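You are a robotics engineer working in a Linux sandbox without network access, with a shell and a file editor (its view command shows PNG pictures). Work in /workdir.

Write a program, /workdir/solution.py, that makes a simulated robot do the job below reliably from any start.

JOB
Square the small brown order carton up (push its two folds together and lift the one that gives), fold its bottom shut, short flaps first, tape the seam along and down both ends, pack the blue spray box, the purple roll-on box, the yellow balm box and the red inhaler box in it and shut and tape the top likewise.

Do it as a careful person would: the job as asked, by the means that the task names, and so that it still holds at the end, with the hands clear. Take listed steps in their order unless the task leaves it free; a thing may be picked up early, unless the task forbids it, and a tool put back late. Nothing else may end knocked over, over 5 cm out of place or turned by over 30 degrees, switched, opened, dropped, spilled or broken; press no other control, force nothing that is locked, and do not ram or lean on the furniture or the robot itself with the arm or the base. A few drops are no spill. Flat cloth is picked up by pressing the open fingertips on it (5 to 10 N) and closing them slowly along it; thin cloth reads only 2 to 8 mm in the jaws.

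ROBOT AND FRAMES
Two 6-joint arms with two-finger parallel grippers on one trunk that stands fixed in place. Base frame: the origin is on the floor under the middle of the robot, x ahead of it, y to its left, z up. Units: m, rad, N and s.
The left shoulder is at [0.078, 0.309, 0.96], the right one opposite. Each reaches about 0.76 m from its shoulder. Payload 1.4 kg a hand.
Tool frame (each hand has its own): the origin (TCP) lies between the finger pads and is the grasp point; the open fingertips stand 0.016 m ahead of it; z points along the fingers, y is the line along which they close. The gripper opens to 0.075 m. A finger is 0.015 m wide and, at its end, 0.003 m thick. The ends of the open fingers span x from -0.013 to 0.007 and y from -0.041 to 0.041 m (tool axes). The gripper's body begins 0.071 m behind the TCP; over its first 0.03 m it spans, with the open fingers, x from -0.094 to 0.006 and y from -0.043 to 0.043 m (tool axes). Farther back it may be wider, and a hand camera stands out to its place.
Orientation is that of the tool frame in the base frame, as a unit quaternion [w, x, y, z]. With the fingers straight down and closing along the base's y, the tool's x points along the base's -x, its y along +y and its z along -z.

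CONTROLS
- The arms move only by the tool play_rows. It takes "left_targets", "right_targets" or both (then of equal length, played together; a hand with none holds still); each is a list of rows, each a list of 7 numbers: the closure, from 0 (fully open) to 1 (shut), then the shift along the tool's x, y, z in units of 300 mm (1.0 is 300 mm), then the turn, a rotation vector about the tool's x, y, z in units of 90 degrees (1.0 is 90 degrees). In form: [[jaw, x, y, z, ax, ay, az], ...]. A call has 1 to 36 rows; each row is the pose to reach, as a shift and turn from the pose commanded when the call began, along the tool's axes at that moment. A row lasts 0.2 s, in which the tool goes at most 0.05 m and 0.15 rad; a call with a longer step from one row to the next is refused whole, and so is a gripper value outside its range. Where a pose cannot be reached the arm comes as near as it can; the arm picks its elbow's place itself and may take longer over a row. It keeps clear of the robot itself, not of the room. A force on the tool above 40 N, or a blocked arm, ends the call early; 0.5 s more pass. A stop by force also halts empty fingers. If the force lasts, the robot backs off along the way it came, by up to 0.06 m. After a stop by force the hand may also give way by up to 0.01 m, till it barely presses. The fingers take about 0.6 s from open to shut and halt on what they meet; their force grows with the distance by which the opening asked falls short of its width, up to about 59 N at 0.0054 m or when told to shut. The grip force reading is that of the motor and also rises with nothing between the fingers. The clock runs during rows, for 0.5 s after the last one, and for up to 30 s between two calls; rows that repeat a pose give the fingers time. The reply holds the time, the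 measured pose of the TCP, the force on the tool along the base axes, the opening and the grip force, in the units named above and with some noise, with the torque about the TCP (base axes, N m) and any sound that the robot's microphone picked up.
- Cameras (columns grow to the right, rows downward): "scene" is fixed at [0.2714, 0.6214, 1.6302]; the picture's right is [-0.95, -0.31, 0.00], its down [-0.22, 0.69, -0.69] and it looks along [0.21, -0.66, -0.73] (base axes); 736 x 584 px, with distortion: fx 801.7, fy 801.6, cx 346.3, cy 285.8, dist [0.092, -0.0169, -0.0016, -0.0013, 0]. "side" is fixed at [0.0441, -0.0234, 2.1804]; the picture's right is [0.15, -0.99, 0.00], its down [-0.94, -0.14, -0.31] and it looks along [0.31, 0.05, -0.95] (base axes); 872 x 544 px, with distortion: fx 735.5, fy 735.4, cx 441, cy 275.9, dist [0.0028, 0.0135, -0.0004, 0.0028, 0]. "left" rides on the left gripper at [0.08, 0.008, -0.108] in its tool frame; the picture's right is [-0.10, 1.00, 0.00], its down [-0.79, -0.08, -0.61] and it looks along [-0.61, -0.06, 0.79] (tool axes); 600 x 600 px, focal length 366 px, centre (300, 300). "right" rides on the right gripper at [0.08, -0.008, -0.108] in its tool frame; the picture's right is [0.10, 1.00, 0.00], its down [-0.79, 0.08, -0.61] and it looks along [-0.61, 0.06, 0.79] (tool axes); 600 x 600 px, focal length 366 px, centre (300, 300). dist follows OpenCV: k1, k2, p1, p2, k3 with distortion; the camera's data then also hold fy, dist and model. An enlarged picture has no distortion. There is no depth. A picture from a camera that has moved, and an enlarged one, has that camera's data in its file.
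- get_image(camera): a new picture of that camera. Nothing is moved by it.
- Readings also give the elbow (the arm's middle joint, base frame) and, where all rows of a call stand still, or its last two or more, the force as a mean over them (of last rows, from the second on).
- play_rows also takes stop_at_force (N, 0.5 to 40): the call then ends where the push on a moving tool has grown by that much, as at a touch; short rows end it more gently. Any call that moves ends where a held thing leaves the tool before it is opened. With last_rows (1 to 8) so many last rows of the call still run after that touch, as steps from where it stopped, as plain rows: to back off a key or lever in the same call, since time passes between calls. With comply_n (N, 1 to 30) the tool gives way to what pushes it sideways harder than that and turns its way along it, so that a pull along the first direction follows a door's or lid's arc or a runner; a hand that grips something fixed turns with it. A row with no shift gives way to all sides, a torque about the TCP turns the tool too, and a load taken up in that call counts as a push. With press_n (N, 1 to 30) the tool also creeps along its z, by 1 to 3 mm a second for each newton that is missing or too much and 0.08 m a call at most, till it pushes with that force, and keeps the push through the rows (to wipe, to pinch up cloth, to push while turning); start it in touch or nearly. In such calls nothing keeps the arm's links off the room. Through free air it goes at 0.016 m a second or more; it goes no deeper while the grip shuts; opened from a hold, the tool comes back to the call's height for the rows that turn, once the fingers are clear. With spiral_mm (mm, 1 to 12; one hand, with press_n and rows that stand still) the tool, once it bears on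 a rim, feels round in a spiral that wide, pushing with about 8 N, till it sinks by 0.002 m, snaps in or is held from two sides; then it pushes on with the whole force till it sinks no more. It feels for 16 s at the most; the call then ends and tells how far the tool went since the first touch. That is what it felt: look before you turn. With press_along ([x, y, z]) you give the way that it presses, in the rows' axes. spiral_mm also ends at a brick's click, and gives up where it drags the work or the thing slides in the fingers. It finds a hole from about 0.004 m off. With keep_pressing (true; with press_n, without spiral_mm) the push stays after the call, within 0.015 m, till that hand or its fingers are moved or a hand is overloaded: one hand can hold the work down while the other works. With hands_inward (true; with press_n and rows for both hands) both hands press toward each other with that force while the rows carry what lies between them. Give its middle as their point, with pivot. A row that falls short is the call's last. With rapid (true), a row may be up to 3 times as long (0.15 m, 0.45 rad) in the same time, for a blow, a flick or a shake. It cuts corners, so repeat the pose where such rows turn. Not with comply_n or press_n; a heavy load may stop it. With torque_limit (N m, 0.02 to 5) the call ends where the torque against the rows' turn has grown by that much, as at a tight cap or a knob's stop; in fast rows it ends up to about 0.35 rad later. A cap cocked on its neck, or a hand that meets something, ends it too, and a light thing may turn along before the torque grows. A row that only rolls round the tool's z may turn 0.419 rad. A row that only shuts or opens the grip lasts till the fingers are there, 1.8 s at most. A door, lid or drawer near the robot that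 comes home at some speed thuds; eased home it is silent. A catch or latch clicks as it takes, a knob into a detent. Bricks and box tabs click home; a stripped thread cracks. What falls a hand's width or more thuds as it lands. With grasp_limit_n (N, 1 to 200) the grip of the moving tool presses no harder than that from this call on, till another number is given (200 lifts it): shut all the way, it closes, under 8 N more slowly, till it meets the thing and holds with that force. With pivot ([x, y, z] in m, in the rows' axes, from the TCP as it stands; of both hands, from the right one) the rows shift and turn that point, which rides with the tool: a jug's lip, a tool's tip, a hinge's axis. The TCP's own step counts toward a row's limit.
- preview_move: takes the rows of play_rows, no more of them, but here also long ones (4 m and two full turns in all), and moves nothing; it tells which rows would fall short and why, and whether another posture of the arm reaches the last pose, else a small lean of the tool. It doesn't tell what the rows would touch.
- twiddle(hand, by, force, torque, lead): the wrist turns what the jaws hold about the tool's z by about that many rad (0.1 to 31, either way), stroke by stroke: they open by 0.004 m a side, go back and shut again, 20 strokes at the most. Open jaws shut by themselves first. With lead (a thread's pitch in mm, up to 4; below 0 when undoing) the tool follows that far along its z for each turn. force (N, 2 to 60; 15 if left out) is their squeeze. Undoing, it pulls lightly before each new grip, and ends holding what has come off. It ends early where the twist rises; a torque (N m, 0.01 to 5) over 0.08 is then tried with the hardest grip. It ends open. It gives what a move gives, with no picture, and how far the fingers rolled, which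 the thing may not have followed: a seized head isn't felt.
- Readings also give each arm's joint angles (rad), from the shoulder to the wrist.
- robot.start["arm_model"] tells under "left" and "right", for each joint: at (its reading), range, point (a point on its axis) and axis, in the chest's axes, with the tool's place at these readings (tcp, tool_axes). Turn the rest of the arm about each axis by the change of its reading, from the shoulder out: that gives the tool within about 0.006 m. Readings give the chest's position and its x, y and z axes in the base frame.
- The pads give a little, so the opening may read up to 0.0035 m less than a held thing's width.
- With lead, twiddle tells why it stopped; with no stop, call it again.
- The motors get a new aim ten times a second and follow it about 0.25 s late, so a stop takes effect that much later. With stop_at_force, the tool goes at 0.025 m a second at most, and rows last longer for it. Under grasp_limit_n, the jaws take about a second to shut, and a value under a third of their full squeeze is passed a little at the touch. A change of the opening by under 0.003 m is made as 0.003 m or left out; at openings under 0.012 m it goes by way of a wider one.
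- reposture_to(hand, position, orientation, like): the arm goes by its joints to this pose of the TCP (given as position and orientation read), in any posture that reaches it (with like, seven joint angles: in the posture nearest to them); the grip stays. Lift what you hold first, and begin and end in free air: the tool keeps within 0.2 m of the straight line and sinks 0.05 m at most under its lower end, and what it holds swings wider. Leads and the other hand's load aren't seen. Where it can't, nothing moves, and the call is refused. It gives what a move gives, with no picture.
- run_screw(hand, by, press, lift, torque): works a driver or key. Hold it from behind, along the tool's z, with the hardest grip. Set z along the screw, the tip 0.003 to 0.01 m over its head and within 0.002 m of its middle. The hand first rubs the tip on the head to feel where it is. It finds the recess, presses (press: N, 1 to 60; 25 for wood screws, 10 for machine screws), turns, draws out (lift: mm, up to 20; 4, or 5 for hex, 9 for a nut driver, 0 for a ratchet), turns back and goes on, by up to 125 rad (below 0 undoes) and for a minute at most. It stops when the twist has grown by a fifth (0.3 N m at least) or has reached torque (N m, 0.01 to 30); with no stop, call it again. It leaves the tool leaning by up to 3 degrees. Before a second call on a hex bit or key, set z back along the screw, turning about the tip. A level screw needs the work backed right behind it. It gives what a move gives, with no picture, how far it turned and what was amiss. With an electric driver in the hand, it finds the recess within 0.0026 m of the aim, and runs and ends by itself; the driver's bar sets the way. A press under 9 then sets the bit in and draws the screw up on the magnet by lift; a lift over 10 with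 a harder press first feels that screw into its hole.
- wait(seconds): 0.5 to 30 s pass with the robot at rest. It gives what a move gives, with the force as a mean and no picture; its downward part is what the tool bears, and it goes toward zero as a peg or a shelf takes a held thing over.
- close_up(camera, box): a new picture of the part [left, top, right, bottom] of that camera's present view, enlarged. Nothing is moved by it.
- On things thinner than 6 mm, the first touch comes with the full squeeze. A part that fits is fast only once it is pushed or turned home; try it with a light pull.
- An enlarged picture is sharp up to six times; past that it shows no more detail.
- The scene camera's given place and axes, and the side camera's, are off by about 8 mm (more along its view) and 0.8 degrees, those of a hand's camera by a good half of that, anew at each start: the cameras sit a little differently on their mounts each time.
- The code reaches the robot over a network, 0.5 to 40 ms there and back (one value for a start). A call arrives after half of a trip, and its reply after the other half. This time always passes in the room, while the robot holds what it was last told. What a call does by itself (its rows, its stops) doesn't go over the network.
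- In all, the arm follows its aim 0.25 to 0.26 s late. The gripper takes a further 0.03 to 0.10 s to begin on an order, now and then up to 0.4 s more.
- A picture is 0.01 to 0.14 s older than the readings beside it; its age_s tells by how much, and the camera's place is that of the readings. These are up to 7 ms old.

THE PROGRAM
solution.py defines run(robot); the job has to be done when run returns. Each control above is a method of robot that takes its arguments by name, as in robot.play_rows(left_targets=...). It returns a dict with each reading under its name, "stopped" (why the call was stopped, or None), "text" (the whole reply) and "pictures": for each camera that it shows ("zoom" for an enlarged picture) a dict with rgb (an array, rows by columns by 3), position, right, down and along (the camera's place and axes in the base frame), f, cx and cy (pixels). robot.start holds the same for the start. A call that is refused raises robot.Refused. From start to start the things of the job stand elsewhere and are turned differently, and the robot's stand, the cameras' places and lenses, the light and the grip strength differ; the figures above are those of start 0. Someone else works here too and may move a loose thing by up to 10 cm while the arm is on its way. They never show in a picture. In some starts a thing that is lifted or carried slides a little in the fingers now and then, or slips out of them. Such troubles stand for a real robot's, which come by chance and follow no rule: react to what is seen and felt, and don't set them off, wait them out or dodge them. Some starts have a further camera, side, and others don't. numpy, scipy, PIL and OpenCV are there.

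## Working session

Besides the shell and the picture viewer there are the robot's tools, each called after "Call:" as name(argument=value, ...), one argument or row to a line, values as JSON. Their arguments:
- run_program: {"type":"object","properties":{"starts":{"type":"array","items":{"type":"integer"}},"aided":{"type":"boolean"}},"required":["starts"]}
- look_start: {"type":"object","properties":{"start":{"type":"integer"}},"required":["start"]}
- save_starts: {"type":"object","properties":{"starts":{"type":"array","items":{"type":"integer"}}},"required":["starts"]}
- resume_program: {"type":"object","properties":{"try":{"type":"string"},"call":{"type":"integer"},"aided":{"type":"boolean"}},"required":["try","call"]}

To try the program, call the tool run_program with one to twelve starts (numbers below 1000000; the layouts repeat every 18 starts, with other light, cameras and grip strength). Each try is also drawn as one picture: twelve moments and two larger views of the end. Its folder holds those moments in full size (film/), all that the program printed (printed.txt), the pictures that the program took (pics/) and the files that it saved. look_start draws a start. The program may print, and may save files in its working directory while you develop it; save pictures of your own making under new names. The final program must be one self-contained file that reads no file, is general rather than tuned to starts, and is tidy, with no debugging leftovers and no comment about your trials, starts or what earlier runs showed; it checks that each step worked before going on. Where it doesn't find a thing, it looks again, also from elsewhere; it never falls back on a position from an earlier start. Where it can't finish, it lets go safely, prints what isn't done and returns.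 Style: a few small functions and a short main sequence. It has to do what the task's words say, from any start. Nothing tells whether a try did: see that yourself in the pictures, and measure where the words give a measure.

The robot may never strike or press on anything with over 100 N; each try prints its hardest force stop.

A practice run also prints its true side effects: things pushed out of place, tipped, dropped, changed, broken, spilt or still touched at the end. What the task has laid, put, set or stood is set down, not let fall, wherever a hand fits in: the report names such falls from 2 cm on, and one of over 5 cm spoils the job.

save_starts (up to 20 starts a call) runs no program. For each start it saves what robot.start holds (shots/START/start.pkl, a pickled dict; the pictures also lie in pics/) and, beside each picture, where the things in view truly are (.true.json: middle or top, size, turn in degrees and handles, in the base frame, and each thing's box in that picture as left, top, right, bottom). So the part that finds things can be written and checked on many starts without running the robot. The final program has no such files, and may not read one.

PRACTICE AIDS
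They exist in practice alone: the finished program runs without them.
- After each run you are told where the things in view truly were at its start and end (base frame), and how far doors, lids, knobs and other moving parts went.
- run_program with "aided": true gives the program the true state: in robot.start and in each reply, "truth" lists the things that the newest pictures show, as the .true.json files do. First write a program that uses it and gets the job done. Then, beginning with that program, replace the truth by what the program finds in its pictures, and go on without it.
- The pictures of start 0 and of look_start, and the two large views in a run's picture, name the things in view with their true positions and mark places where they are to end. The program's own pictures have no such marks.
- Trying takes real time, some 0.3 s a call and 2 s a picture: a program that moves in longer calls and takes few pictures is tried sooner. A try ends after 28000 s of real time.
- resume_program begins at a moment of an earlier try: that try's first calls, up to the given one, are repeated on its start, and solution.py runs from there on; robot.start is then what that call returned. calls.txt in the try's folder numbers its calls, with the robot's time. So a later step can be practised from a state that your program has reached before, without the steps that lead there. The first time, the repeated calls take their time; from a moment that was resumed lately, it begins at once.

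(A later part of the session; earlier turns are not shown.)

```bash
cd /workdir; ls; wc -l src/*.py; cat src/p1*.py src/p2*.py
```

```text
dev
pics
runs
shots
solution.py
src
start0
tools
v
x
   97 src/harness.py
  148 src/p1_geometry.py
  350 src/p2_arm.py
  242 src/p3_vision.py
  298 src/p4_things.py
  377 src/p5_boxes.py
  144 src/p6_square.py
   11 src/p9_main.py
 1667 total
"""Erects an order carton, tapes its bottom, packs four boxes and tapes its top.

Lengths are in metres, forces in newtons, joint angles in radians and all other angles in
degrees. A pose is a 4 x 4 matrix in the base frame. A shape is a set of blocks, given as
(poses, half sizes).
"""
import functools
import itertools

import cv2
import numpy as np
from scipy.optimize import least_squares
from scipy.spatial.transform import Rotation

X, Y, Z = np.eye(3)
TABLE = 0.74


class Trouble(Exception):
    """A step did not work."""


def check(condition, complaint):
    if not condition:
        raise Trouble(complaint)


# ---------------------------------------------------------------------------- geometry

def unit(v):
    return np.asarray(v, float) / np.linalg.norm(v)


def wrap(angle, period=360):
    return (angle + period / 2) % period - period / 2


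def way(heading):
    return np.stack([np.cos(np.radians(heading)), np.sin(np.radians(heading)), 0 * heading], -1)


def heading_of(v):
    return np.degrees(np.arctan2(v[1], v[0]))


def rotation(vector):
    return cv2.Rodrigues(np.asarray(vector, float))[0]


def rotation_vector(R):
    return Rotation.from_matrix(R[:3, :3]).as_rotvec()


def turn(axis, angle):
    return rotation(unit(axis) * np.radians(angle))


def pose(position, R=np.eye(3)):
    T = np.eye(4)
    T[:3, :3], T[:3, 3] = R, position
    return T


def inverse(T):
    return pose(-T[:3, :3].T @ T[:3, 3], T[:3, :3].T)


def at(T, points):
    return np.asarray(points, float) @ T[:3, :3].T + T[:3, 3]


def shifted(T, shift):
    return pose(T[:3, 3] + shift, T[:3, :3])


def turned(T, axis, angle, about):
    R = turn(axis, angle)
    return pose(about + R @ (T[:3, 3] - about), R @ T[:3, :3])


def nudged(T, x):
    """T shifted by x[:3] and turned by the rotation vector x[3:], in the outer frame's axes."""
    return pose(T[:3, 3] + x[:3], rotation(x[3:6]) @ T[:3, :3])


def difference(A, B):
    """The nudge that leads from A to B."""
    return np.r_[B[:3, 3] - A[:3, 3], rotation_vector(B[:3, :3] @ A[:3, :3].T)]


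def steps_between(A, B, length, angle):
    d = difference(A, B)
    return max(np.linalg.norm(d[:3]) / length, np.degrees(np.linalg.norm(d[3:])) / angle)


def line(A, B, count):
    d = difference(A, B)
    return [nudged(A, d * (k + 1) / count) for k in range(count)]


def pointing(z, y):
    """The rotation whose z axis is z and whose y axis is nearest to y."""
    z = unit(z)
    y = unit(y - z * (y @ z))
    return np.column_stack([np.cross(y, z), y, z])


def facing(heading, pitch, roll=0):
    """A tool that points along heading, pitch below level, with its camera underneath."""
    return turn(Z, heading) @ turn(Y, 90 + pitch) @ turn(Z, roll)


def blocks(*parts):
    """A shape from (pose, size) pairs."""
    return np.array([T for T, _ in parts]), np.array([size for _, size in parts], float) / 2


def moved(shape, T):
    return T @ shape[0], shape[1]


def joined(shapes):
    return tuple(np.concatenate(part) for part in zip(*shapes))


def within(shape, points):
    """Points in the frame of each block."""
    offsets = np.asarray(points)[..., None, :] - shape[0][:, :3, 3]
    return sum(offsets[..., k, None] * shape[0][:, k, :3] for k in range(3))


def gap_to_shape(balls, shape):
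    beyond = np.abs(within(shape, balls[..., :3])) - shape[1]
    distance = np.linalg.norm(np.maximum(beyond, 0), axis=-1) + np.minimum(beyond.max(-1), 0)
    return (distance.min(-1) - balls[..., 3]).min(-1)


def gap_to_balls(balls, others):
    a, b = balls[..., :3], others[..., :3]
    squares = (a * a).sum(-1)[..., None] + (b * b).sum(-1)[..., None, :] - 2 * a @ b.swapaxes(-1, -2)
    return (np.sqrt(np.maximum(squares, 0)) - balls[..., 3:] - others[..., None, :, 3]).min((-1, -2))


def chain(first, last, count):
    """A row of balls, each as x, y, z, radius."""
    return np.linspace(first, last, count)


# ---------------------------------------------------------------------------- the arms

JOINT_LOW = np.array([-2.583, -1.536, 0.035, -1.536, 0.035, -2.059])
JOINT_HIGH = np.array([3.019, 2.059, 3.054, 1.536, 3.106, 2.059])
STIFFNESS = np.array([80, 80, 80, 10, 10, 10])
FRICTION = np.array([0.006, 0.020, 0.017, 0.013, 0.013, 0.013])    # angle by which a joint trails
DROOP = np.array([0, 0.002, 0.004, 0, 0, 0])
BACKLASH = np.radians([0.09, 0.09, 0.03, 0.17, 0.22, 0.25])
UPPER_ARM, FOREARM, WRIST = 0.264, np.array([0.245, 0, 0.06]), 0.0741
FLANGE_TO_TOOL = pose([0.1662, 0, -0.044], turn(Y, 90))
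OPEN = 0.075
TIP = 0.016 * Z
TRUNK = blocks((pose([0.02, 0, 0.82]), (0.3, 0.92, 0.11)), (pose([-0.03, 0, 1.3]), (0.08, 0.08, 1)),
               (pose([0.06, 0.3, 0.92]), (0.11, 0.11, 0.11)),
               (pose([0.06, -0.3, 0.92]), (0.11, 0.11, 0.11)))
LINK_BALLS = (chain([0, 0, 0.12, 0.042], [0, 0, UPPER_ARM, 0.042], 4),
              chain([0.03, 0, 0.05, 0.04], [0.23, 0, 0.06, 0.034], 7),
              np.array([[0, 0, 0, 0.04], [0.05, 0, 0.03, 0.04], [0.074, 0, 0.07, 0.038]]),
              chain([-0.015, 0, 0, 0.038], [0.015, 0, 0, 0.038], 2))


def hand_balls(opening):
    balls = [chain([-0.044, 0, -0.11, 0.035], [-0.044, 0, -0.14, 0.035], 2),
             chain([0, 0, -0.112, 0.015], [0.06, 0, -0.112, 0.013], 4), [[0.082, 0, -0.112, 0.02]]]
    for side in (-1, 1):
        near, far = side * (opening / 2 + 0.002), side * (opening / 2 + 0.012)
        balls += [chain([0, near, 0.012, 0.005], [-0.006, far, -0.055, 0.013], 6),
                  chain([-0.016, near, -0.003, 0.006], [-0.082, far, -0.06, 0.013], 5),
                  chain([-0.075, side * 0.028, -0.086, 0.021], [-0.012, side * 0.028, -0.086, 0.021], 3)]
    return np.concatenate(balls)


def tip_at(point, R, offset=TIP):
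    """The tool pose that puts the fingertips, or another point of the tool, at point."""
    return pose(point - R @ offset, R)


def hinge(axis, angle, offset):
    T = np.zeros(np.shape(angle) + (4, 4))
    i, j = (axis + 1) % 3, (axis + 2) % 3
    T[..., axis, axis] = T[..., 3, 3] = 1
    T[..., i, i] = T[..., j, j] = np.cos(angle)
    T[..., j, i], T[..., i, j] = np.sin(angle), -np.sin(angle)
    T[..., :3, 3] = offset
    return T


class Arm:
    """An arm's geometry, calibration and present orders. Joints and poses are the true ones."""

    def __init__(self, bot, name):
        self.bot, self.name = bot, name
        self.side = 1 if name == 'right' else -1
        self.shoulder = np.array([0.06, -0.3 * self.side, 0.96])
        self.opening, self.cargo, self.offsets = OPEN, np.zeros((0, 4)), np.zeros(6)
        self.weight = self.push = (np.zeros(3), TIP)
        self.restart()
        self.lens = inverse(self.command) @ View(bot.readings['pictures'][name]).stated
        self.calibrate(np.zeros(18))

    def calibrate(self, errors):
        """Errors of the six joints, of the arm's foot and of the camera's mount."""
        self.aim, self.offsets = self.aim + errors[:6] - self.offsets, errors[:6]
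        self.foot = nudged(pose(self.shoulder), errors[6:12]) @ pose(-self.shoulder)
        self.mount = nudged(self.lens, errors[12:])

    def restart(self):
        """Takes the place where the arm is as the one it was told."""
        position, (w, x, y, z) = self.reading('position'), self.reading('orientation')
        self.command = pose(position, Rotation.from_quat([x, y, z, w]).as_matrix())
        self.lead, self.trim = np.zeros(6), np.zeros(6)
        self.aim = self.joints

    def reading(self, what):
        return np.array(self.bot.readings[self.name + '_' + what])

    @property
    def encoders(self):
        return np.delete(self.reading('joint angles'), 2) - BACKLASH * self.lead / FRICTION

    @property
    def joints(self):
        return self.encoders + self.offsets

    @property
    def place(self):
        return self.tool(self.joints)

    @property
    def goal(self):
        return self.tool(self.aim)

    def links(self, q):
        q = np.moveaxis(np.asarray(q), -1, 0)
        upper = hinge(2, self.side * q[0], self.shoulder) @ hinge(1, q[1], 0.02 * X)
        fore = upper @ hinge(1, q[2] - np.pi / 2, UPPER_ARM * Z)
        wrist = fore @ hinge(1, q[3], FOREARM)
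        flange = wrist @ hinge(2, self.side * (np.pi / 2 - q[4]), WRIST * X)
        return upper, fore, wrist, flange, flange @ hinge(0, self.side * q[5], 0) @ FLANGE_TO_TOOL

    def tool(self, q):
        return self.foot @ self.links(q)[-1]

    def solve(self, T):
        """The joints for one pose or many, and how far they are from their limits."""
        F = inverse(self.foot) @ np.asarray(T) @ inverse(FLANGE_TO_TOOL)
        x, y, z = np.moveaxis(F[..., :3, 3] - self.shoulder, -1, 0)
        azimuth = np.arctan2(y, x)
        M = hinge(2, -azimuth, 0) @ F
        pitch, roll = np.arctan2(-M[..., 2, 0], M[..., 0, 0]), np.arctan2(-M[..., 1, 2], M[..., 1, 1])
        out, up = np.hypot(x, y) - 0.02 - WRIST * np.cos(pitch), z + WRIST * np.sin(pitch)
        a, b, span = UPPER_ARM, np.linalg.norm(FOREARM), np.hypot(out, up)
        bend = np.arccos(np.clip((span ** 2 - a * a - b * b) / (2 * a * b), -1, 1))
        lift = np.arctan2(out, up) - np.arctan2(b * np.sin(bend), a + b * np.cos(bend))
        elbow = bend + np.arctan2(FOREARM[2], FOREARM[0])
        q = np.stack([self.side * azimuth, lift, elbow, wrap(pitch - lift - elbow + np.pi / 2, 2 * np.pi),
                      np.pi / 2 - self.side * np.arcsin(np.clip(M[..., 1, 0], -1, 1)), self.side * roll], -1)
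        room = np.minimum(q - self.offsets - JOINT_LOW, JOINT_HIGH - q + self.offsets).min(-1)
        return q, np.minimum(room, (a + b - span - 0.003) * 10)

    def jacobian(self, q):
        T = self.tool(q + np.r_[np.zeros((1, 6)), 1e-5 * np.eye(6)])
        spin = T[1:, :3, :3] @ T[0, :3, :3].T
        return np.c_[T[1:, :3, 3] - T[0, :3, 3], spin[:, [2, 0, 1], [1, 2, 0]]].T / 1e-5

    def balls(self, q, opening=None):
        hand = np.r_[hand_balls(self.opening if opening is None else opening), self.cargo]
        parts = [np.concatenate([local[:, :3] @ F[..., :3, :3].swapaxes(-1, -2) + F[..., None, :3, 3],
                                 np.broadcast_to(local[:, 3:], F.shape[:-2] + (len(local), 1))], -1)
                 for local, F in zip(LINK_BALLS + (hand,), self.foot @ np.array(self.links(q)))]
        return np.concatenate(parts, -2)

    def clearance(self, q, ignore=(), opening=None, alone=False, touch=None):
        """The gap to the nearest thing not named in ignore; the fingers' ends may meet the shape touch."""
        balls = self.balls(q, opening)
        shapes = [shape for name, shape in self.bot.obstacles.items() if name not in ignore]
        gap = gap_to_shape(balls, joined(shapes + [TRUNK]))
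        upper_arm = np.stack([balls[..., 0, :] + k * (balls[..., 1, :] - balls[..., 0, :]) for k in range(-2, 3)], -2)
        gap = np.minimum(gap, gap_to_balls(balls[..., 16:, :], upper_arm) - 0.025)
        if touch is not None:
            gap = np.minimum(gap, gap_to_shape(balls[..., balls.reshape(-1, *balls.shape[-2:])[0, :, 3] > 0.009, :], touch))
        other = self.bot.left if self.side > 0 else self.bot.right
        return gap if alone else np.minimum(gap, gap_to_balls(balls, other.balls(other.aim)))

    def rate(self, options, alone=True, **how):
        """For each series of poses its least gap, or a tenth of its joints' room; 0.02 is plenty."""
        q, room = self.solve(options)
        scores = np.minimum(room.min(1) / 10, 0.02)
        good = np.flatnonzero(scores > 0)
        for part in np.array_split(good, len(good) // 100 + 1) if len(good) else ():
            scores[part] = np.minimum(scores[part], self.clearance(q[part], alone=alone, **how).min(1))
        return scores

    def choose(self, options, costs=0, **how):
        """The series of poses that has enough room and costs least."""
        options = np.array(options)
        scores = self.rate(options, **how)
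        best = (np.minimum(scores, 0.012) - costs - (scores < 0)).argmax()
        check(scores[best] >= 0, 'the %s arm has no room for its work' % self.name)
        return options[best]

    def raised(self, T, height):
        """T lifted, and leaned outward as far as the wrist needs it."""
        T = shifted(T, height * Z)
        axis = np.cross(T[:3, 3] - self.shoulder, Z)
        options = np.array([turned(T, axis, angle, T[:3, 3]) for angle in range(0, 45, 2)])
        return options[np.minimum(self.solve(options)[1], 0.06).argmax()]

    def order(self, q):
        """The pose to command for the joints q, with friction and loads allowed for."""
        self.lead = np.clip(self.lead + 4 * (q - self.aim), -FRICTION, FRICTION)
        self.aim, R = q, self.tool(q)[:3, :3]
        wrench = sum(np.r_[force, np.cross(R @ point, force)] for force, point in (self.weight, self.push))
        told = (q - self.offsets + self.lead * (1 + BACKLASH / FRICTION) - DROOP + self.trim
                + self.jacobian(q).T @ wrench / STIFFNESS)
        told[2] = max(told[2], 0.32)
        return self.links(np.clip(told, JOINT_LOW + 0.005, JOINT_HIGH - 0.005))[-1]

    def correct(self, ignore=()):
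        """Adds what the arm is short of its goal to its orders, except along the given ways."""
        J = self.jacobian(self.aim)
        miss = J @ (self.aim - self.joints)
        for direction in ignore:
            miss[:3] -= (miss[:3] @ direction) * direction
        short = np.linalg.solve(J, miss)
        short[np.abs(short) < 0.002] = 0
        back = short * self.lead < 0
        self.trim += np.where(back, 0.4, 0.8) * short
        self.trim *= min(1, 0.05 / max(np.linalg.norm(J[:3] @ self.trim), 1e-9))
        self.lead = np.where(back, np.sign(short) * FRICTION * 0.8, self.lead)
        return np.linalg.norm(miss[:3])

    def move(self, *poses, **how):
        self.bot.move({self: poses}, **how)

    def move_by(self, shift, **how):
        self.move(shifted(self.goal, shift), **how)

    def settle(self, **how):
        self.bot.settle(self, **how)

    def press(self, force, *poses, point=TIP, **how):
        """Builds up a push on point of the tool, while it goes through the poses."""
        self.bot.move({self: poses}, pushes={self: (force, point)}, **how)

    def set_jaws(self, opening, **how):
        self.opening = opening
        self.bot.send({self: [self.command]}, **how)

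    def travel(self, T, opening=None, ignore=()):
        """Goes to T by a way round all known things."""
        goal, room = self.solve(T)
        check(room > -0.01, 'the %s arm cannot reach a pose' % self.name)
        self.opening = self.opening if opening is None else opening
        self.trim, self.push = np.zeros(6), (np.zeros(3), TIP)
        orders = []
        for q in route(lambda q: self.clearance(q, ignore), self.aim, goal):
            count = int(np.abs(q - self.aim).max() / 0.1) + 1
            orders += [self.order(step) for step in np.linspace(self.aim, q, count + 1)[1:]]
        self.bot.send({self: orders})


def route(clearance, start, goal, margin=0.025):
    """Waypoints in joint space from start to goal, by way of up to two random postures."""
    ends = np.array([start, goal])
    tight = clearance(ends) - 0.003

    def free(a, b):
        q = np.linspace(a, b, int(np.abs(b - a).max() / 0.04) + 2)
        needed = (tight + 0.06 * np.abs(q[:, None] - ends).max(-1)).min(-1)
        return (clearance(q) > np.minimum(needed, margin)).all()

    def length(*path):
        return np.linalg.norm(np.diff([start, *path, goal], axis=0) * [2, 2, 2, 1, 1, 0.5], axis=1).sum()

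    if free(start, goal):
        return [goal]
    random = np.random.default_rng(0)
    for spread in (0.15, 0.25, 0.35, 0.5, 0.5, 0.7):
        vias = start + random.uniform(-0.2, 1.2, (80, 1)).clip(0, 1) * (goal - start)
        vias = np.clip(vias + random.normal(0, spread, vias.shape), JOINT_LOW + 0.15, JOINT_HIGH - 0.15)
        vias = sorted(vias[(clearance(vias) > margin) & (vias[:, 2] > 0.5)], key=length)
        firsts, lasts = [], []
        for q in vias:
            ways = free(start, q), free(q, goal)
            if all(ways):
                return [q, goal]
            firsts += [q] * int(ways[0])
            lasts += [q] * int(ways[1])
        for a, b in sorted(itertools.product(firsts, lasts), key=lambda pair: length(*pair))[:60]:
            if free(a, b):
                return [a, b, goal]
    raise Trouble('there is no free way for an arm')


class Bot:
    """Both arms, the cameras and what is known of the things around."""

    def __init__(self, robot):
        self.robot, self.readings = robot, robot.start
        self.arms = self.left, self.right = Arm(self, 'left'), Arm(self, 'right')
        self.obstacles, self.places, self.heard = {}, {}, []
        self.fixed = {name: View(picture) for name, picture in robot.start['pictures'].items()
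                      if name not in ('left', 'right')}
        self.tints, self.flat = {}, {}

    def send(self, orders, **options):
        """Plays commanded poses, given as equally long lists by arm."""
        paths = {arm: [arm.command] for arm in orders}
        for poses in zip(*orders.values()):
            count = int(max(steps_between(paths[arm][-1], T, 0.048, 8.3) for arm, T in zip(orders, poses))) + 1
            for arm, T in zip(orders, poses):
                paths[arm] += line(paths[arm][-1], T, count)
        for first in range(1, len(next(iter(paths.values()))), 36):
            rows = {}
            for arm, path in paths.items():
                local = inverse(arm.command) @ np.array(path[first:first + 36])
                rows[arm.name + '_targets'] = [
                    [1 - arm.opening / OPEN] + (T[:3, 3] / 0.3).tolist()
                    + (rotation_vector(T) / (np.pi / 2)).tolist() for T in local]
                arm.command = path[first:first + 36][-1]
            self.take(self.robot.play_rows(**rows, **options), orders)

    def take(self, reply, arms=()):
        self.readings = reply
        self.heard += [text for text in reply['text'].splitlines() if text.startswith('heard')]
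        if reply['stopped'] or 'out of reach' in reply['text']:
            for arm in arms:
                arm.push = (np.zeros(3), TIP)
                arm.restart()
            raise Trouble('a move ended early: %s' % (reply['stopped'] or 'out of reach'))

    def wait(self, seconds):
        self.take(self.robot.wait(seconds=seconds))

    def move(self, paths, step=0.025, angle=6, pushes=None, opening=None):
        """Moves hands together in straight lines through their poses; pushes grow on the way."""
        legs = max(1, *map(len, paths.values()))
        stops = {arm: ([arm.goal, *poses] + [(arm.goal, *poses)[-1]] * legs)[:legs + 1]
                 for arm, poses in paths.items()}
        counts = [int(max(steps_between(T[k], T[k + 1], step, angle) for T in stops.values())) + (3 if pushes else 1)
                  for k in range(legs)]
        plans = {arm: arm.solve(sum((line(T[k], T[k + 1], counts[k]) for k in range(legs)), []))
                 for arm, T in stops.items()}
        for arm, (_, room) in plans.items():
            check(room.min() > -0.04, 'the %s arm cannot follow a path' % arm.name)
        orders = {}
        for arm, (joints, _) in plans.items():
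            force, point = (pushes or {}).get(arm, arm.push)
            arm.opening = arm.opening if opening is None else opening
            orders[arm] = []
            for q, present in zip(joints, np.linspace(arm.push[0], force, len(joints) + 1)[1:]):
                arm.push = (present, point)
                orders[arm].append(arm.order(q))
        self.send(orders)

    def settle(self, *arms, ignore=(), rounds=3, tolerance=0.0015):
        for _ in range(rounds):
            before = [(arm.lead, arm.trim.copy()) for arm in arms]
            if max([arm.correct(ignore) for arm in arms]) < tolerance:
                for arm, (lead, trim) in zip(arms, before):
                    arm.lead, arm.trim = lead, trim
                return
            self.send({arm: [arm.order(arm.aim)] for arm in arms})

    def look(self, arm):
        picture = self.robot.get_image(camera=arm.name)['pictures'][arm.name]
        return self.view(picture, arm.name, arm.place @ arm.mount)

    def look_fixed(self, target=None, radius=0.2):
        """Views of the fixed cameras, enlarged around target if there is one."""
        views = []
        for name, whole in self.fixed.items():
            if target is None:
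                picture = self.robot.get_image(camera=name)['pictures'][name]
            else:
                size = np.array(whole.rgb.shape[1::-1])
                reach = radius * whole.focus[0] / np.linalg.norm(whole.place[:3, 3] - target)
                half = size / 2 * np.clip(2 * reach / size[1], 1 / 6, 0.99)
                middle = np.clip(whole.project(target), half, size - half)
                box = np.r_[middle - half, middle + half].astype(int).tolist()
                picture = self.robot.close_up(camera=name, box=box)['pictures']['zoom']
            views.append(self.view(picture, name, whole.place @ inverse(whole.stated) @ View(picture).stated))
        return views

    def view(self, picture, camera, place):
        blockers = np.concatenate([arm.balls(arm.joints)[:-len(arm.cargo) or None] for arm in self.arms])
        return View(picture, camera, place, blockers, self.tints.get(camera, 1))
```

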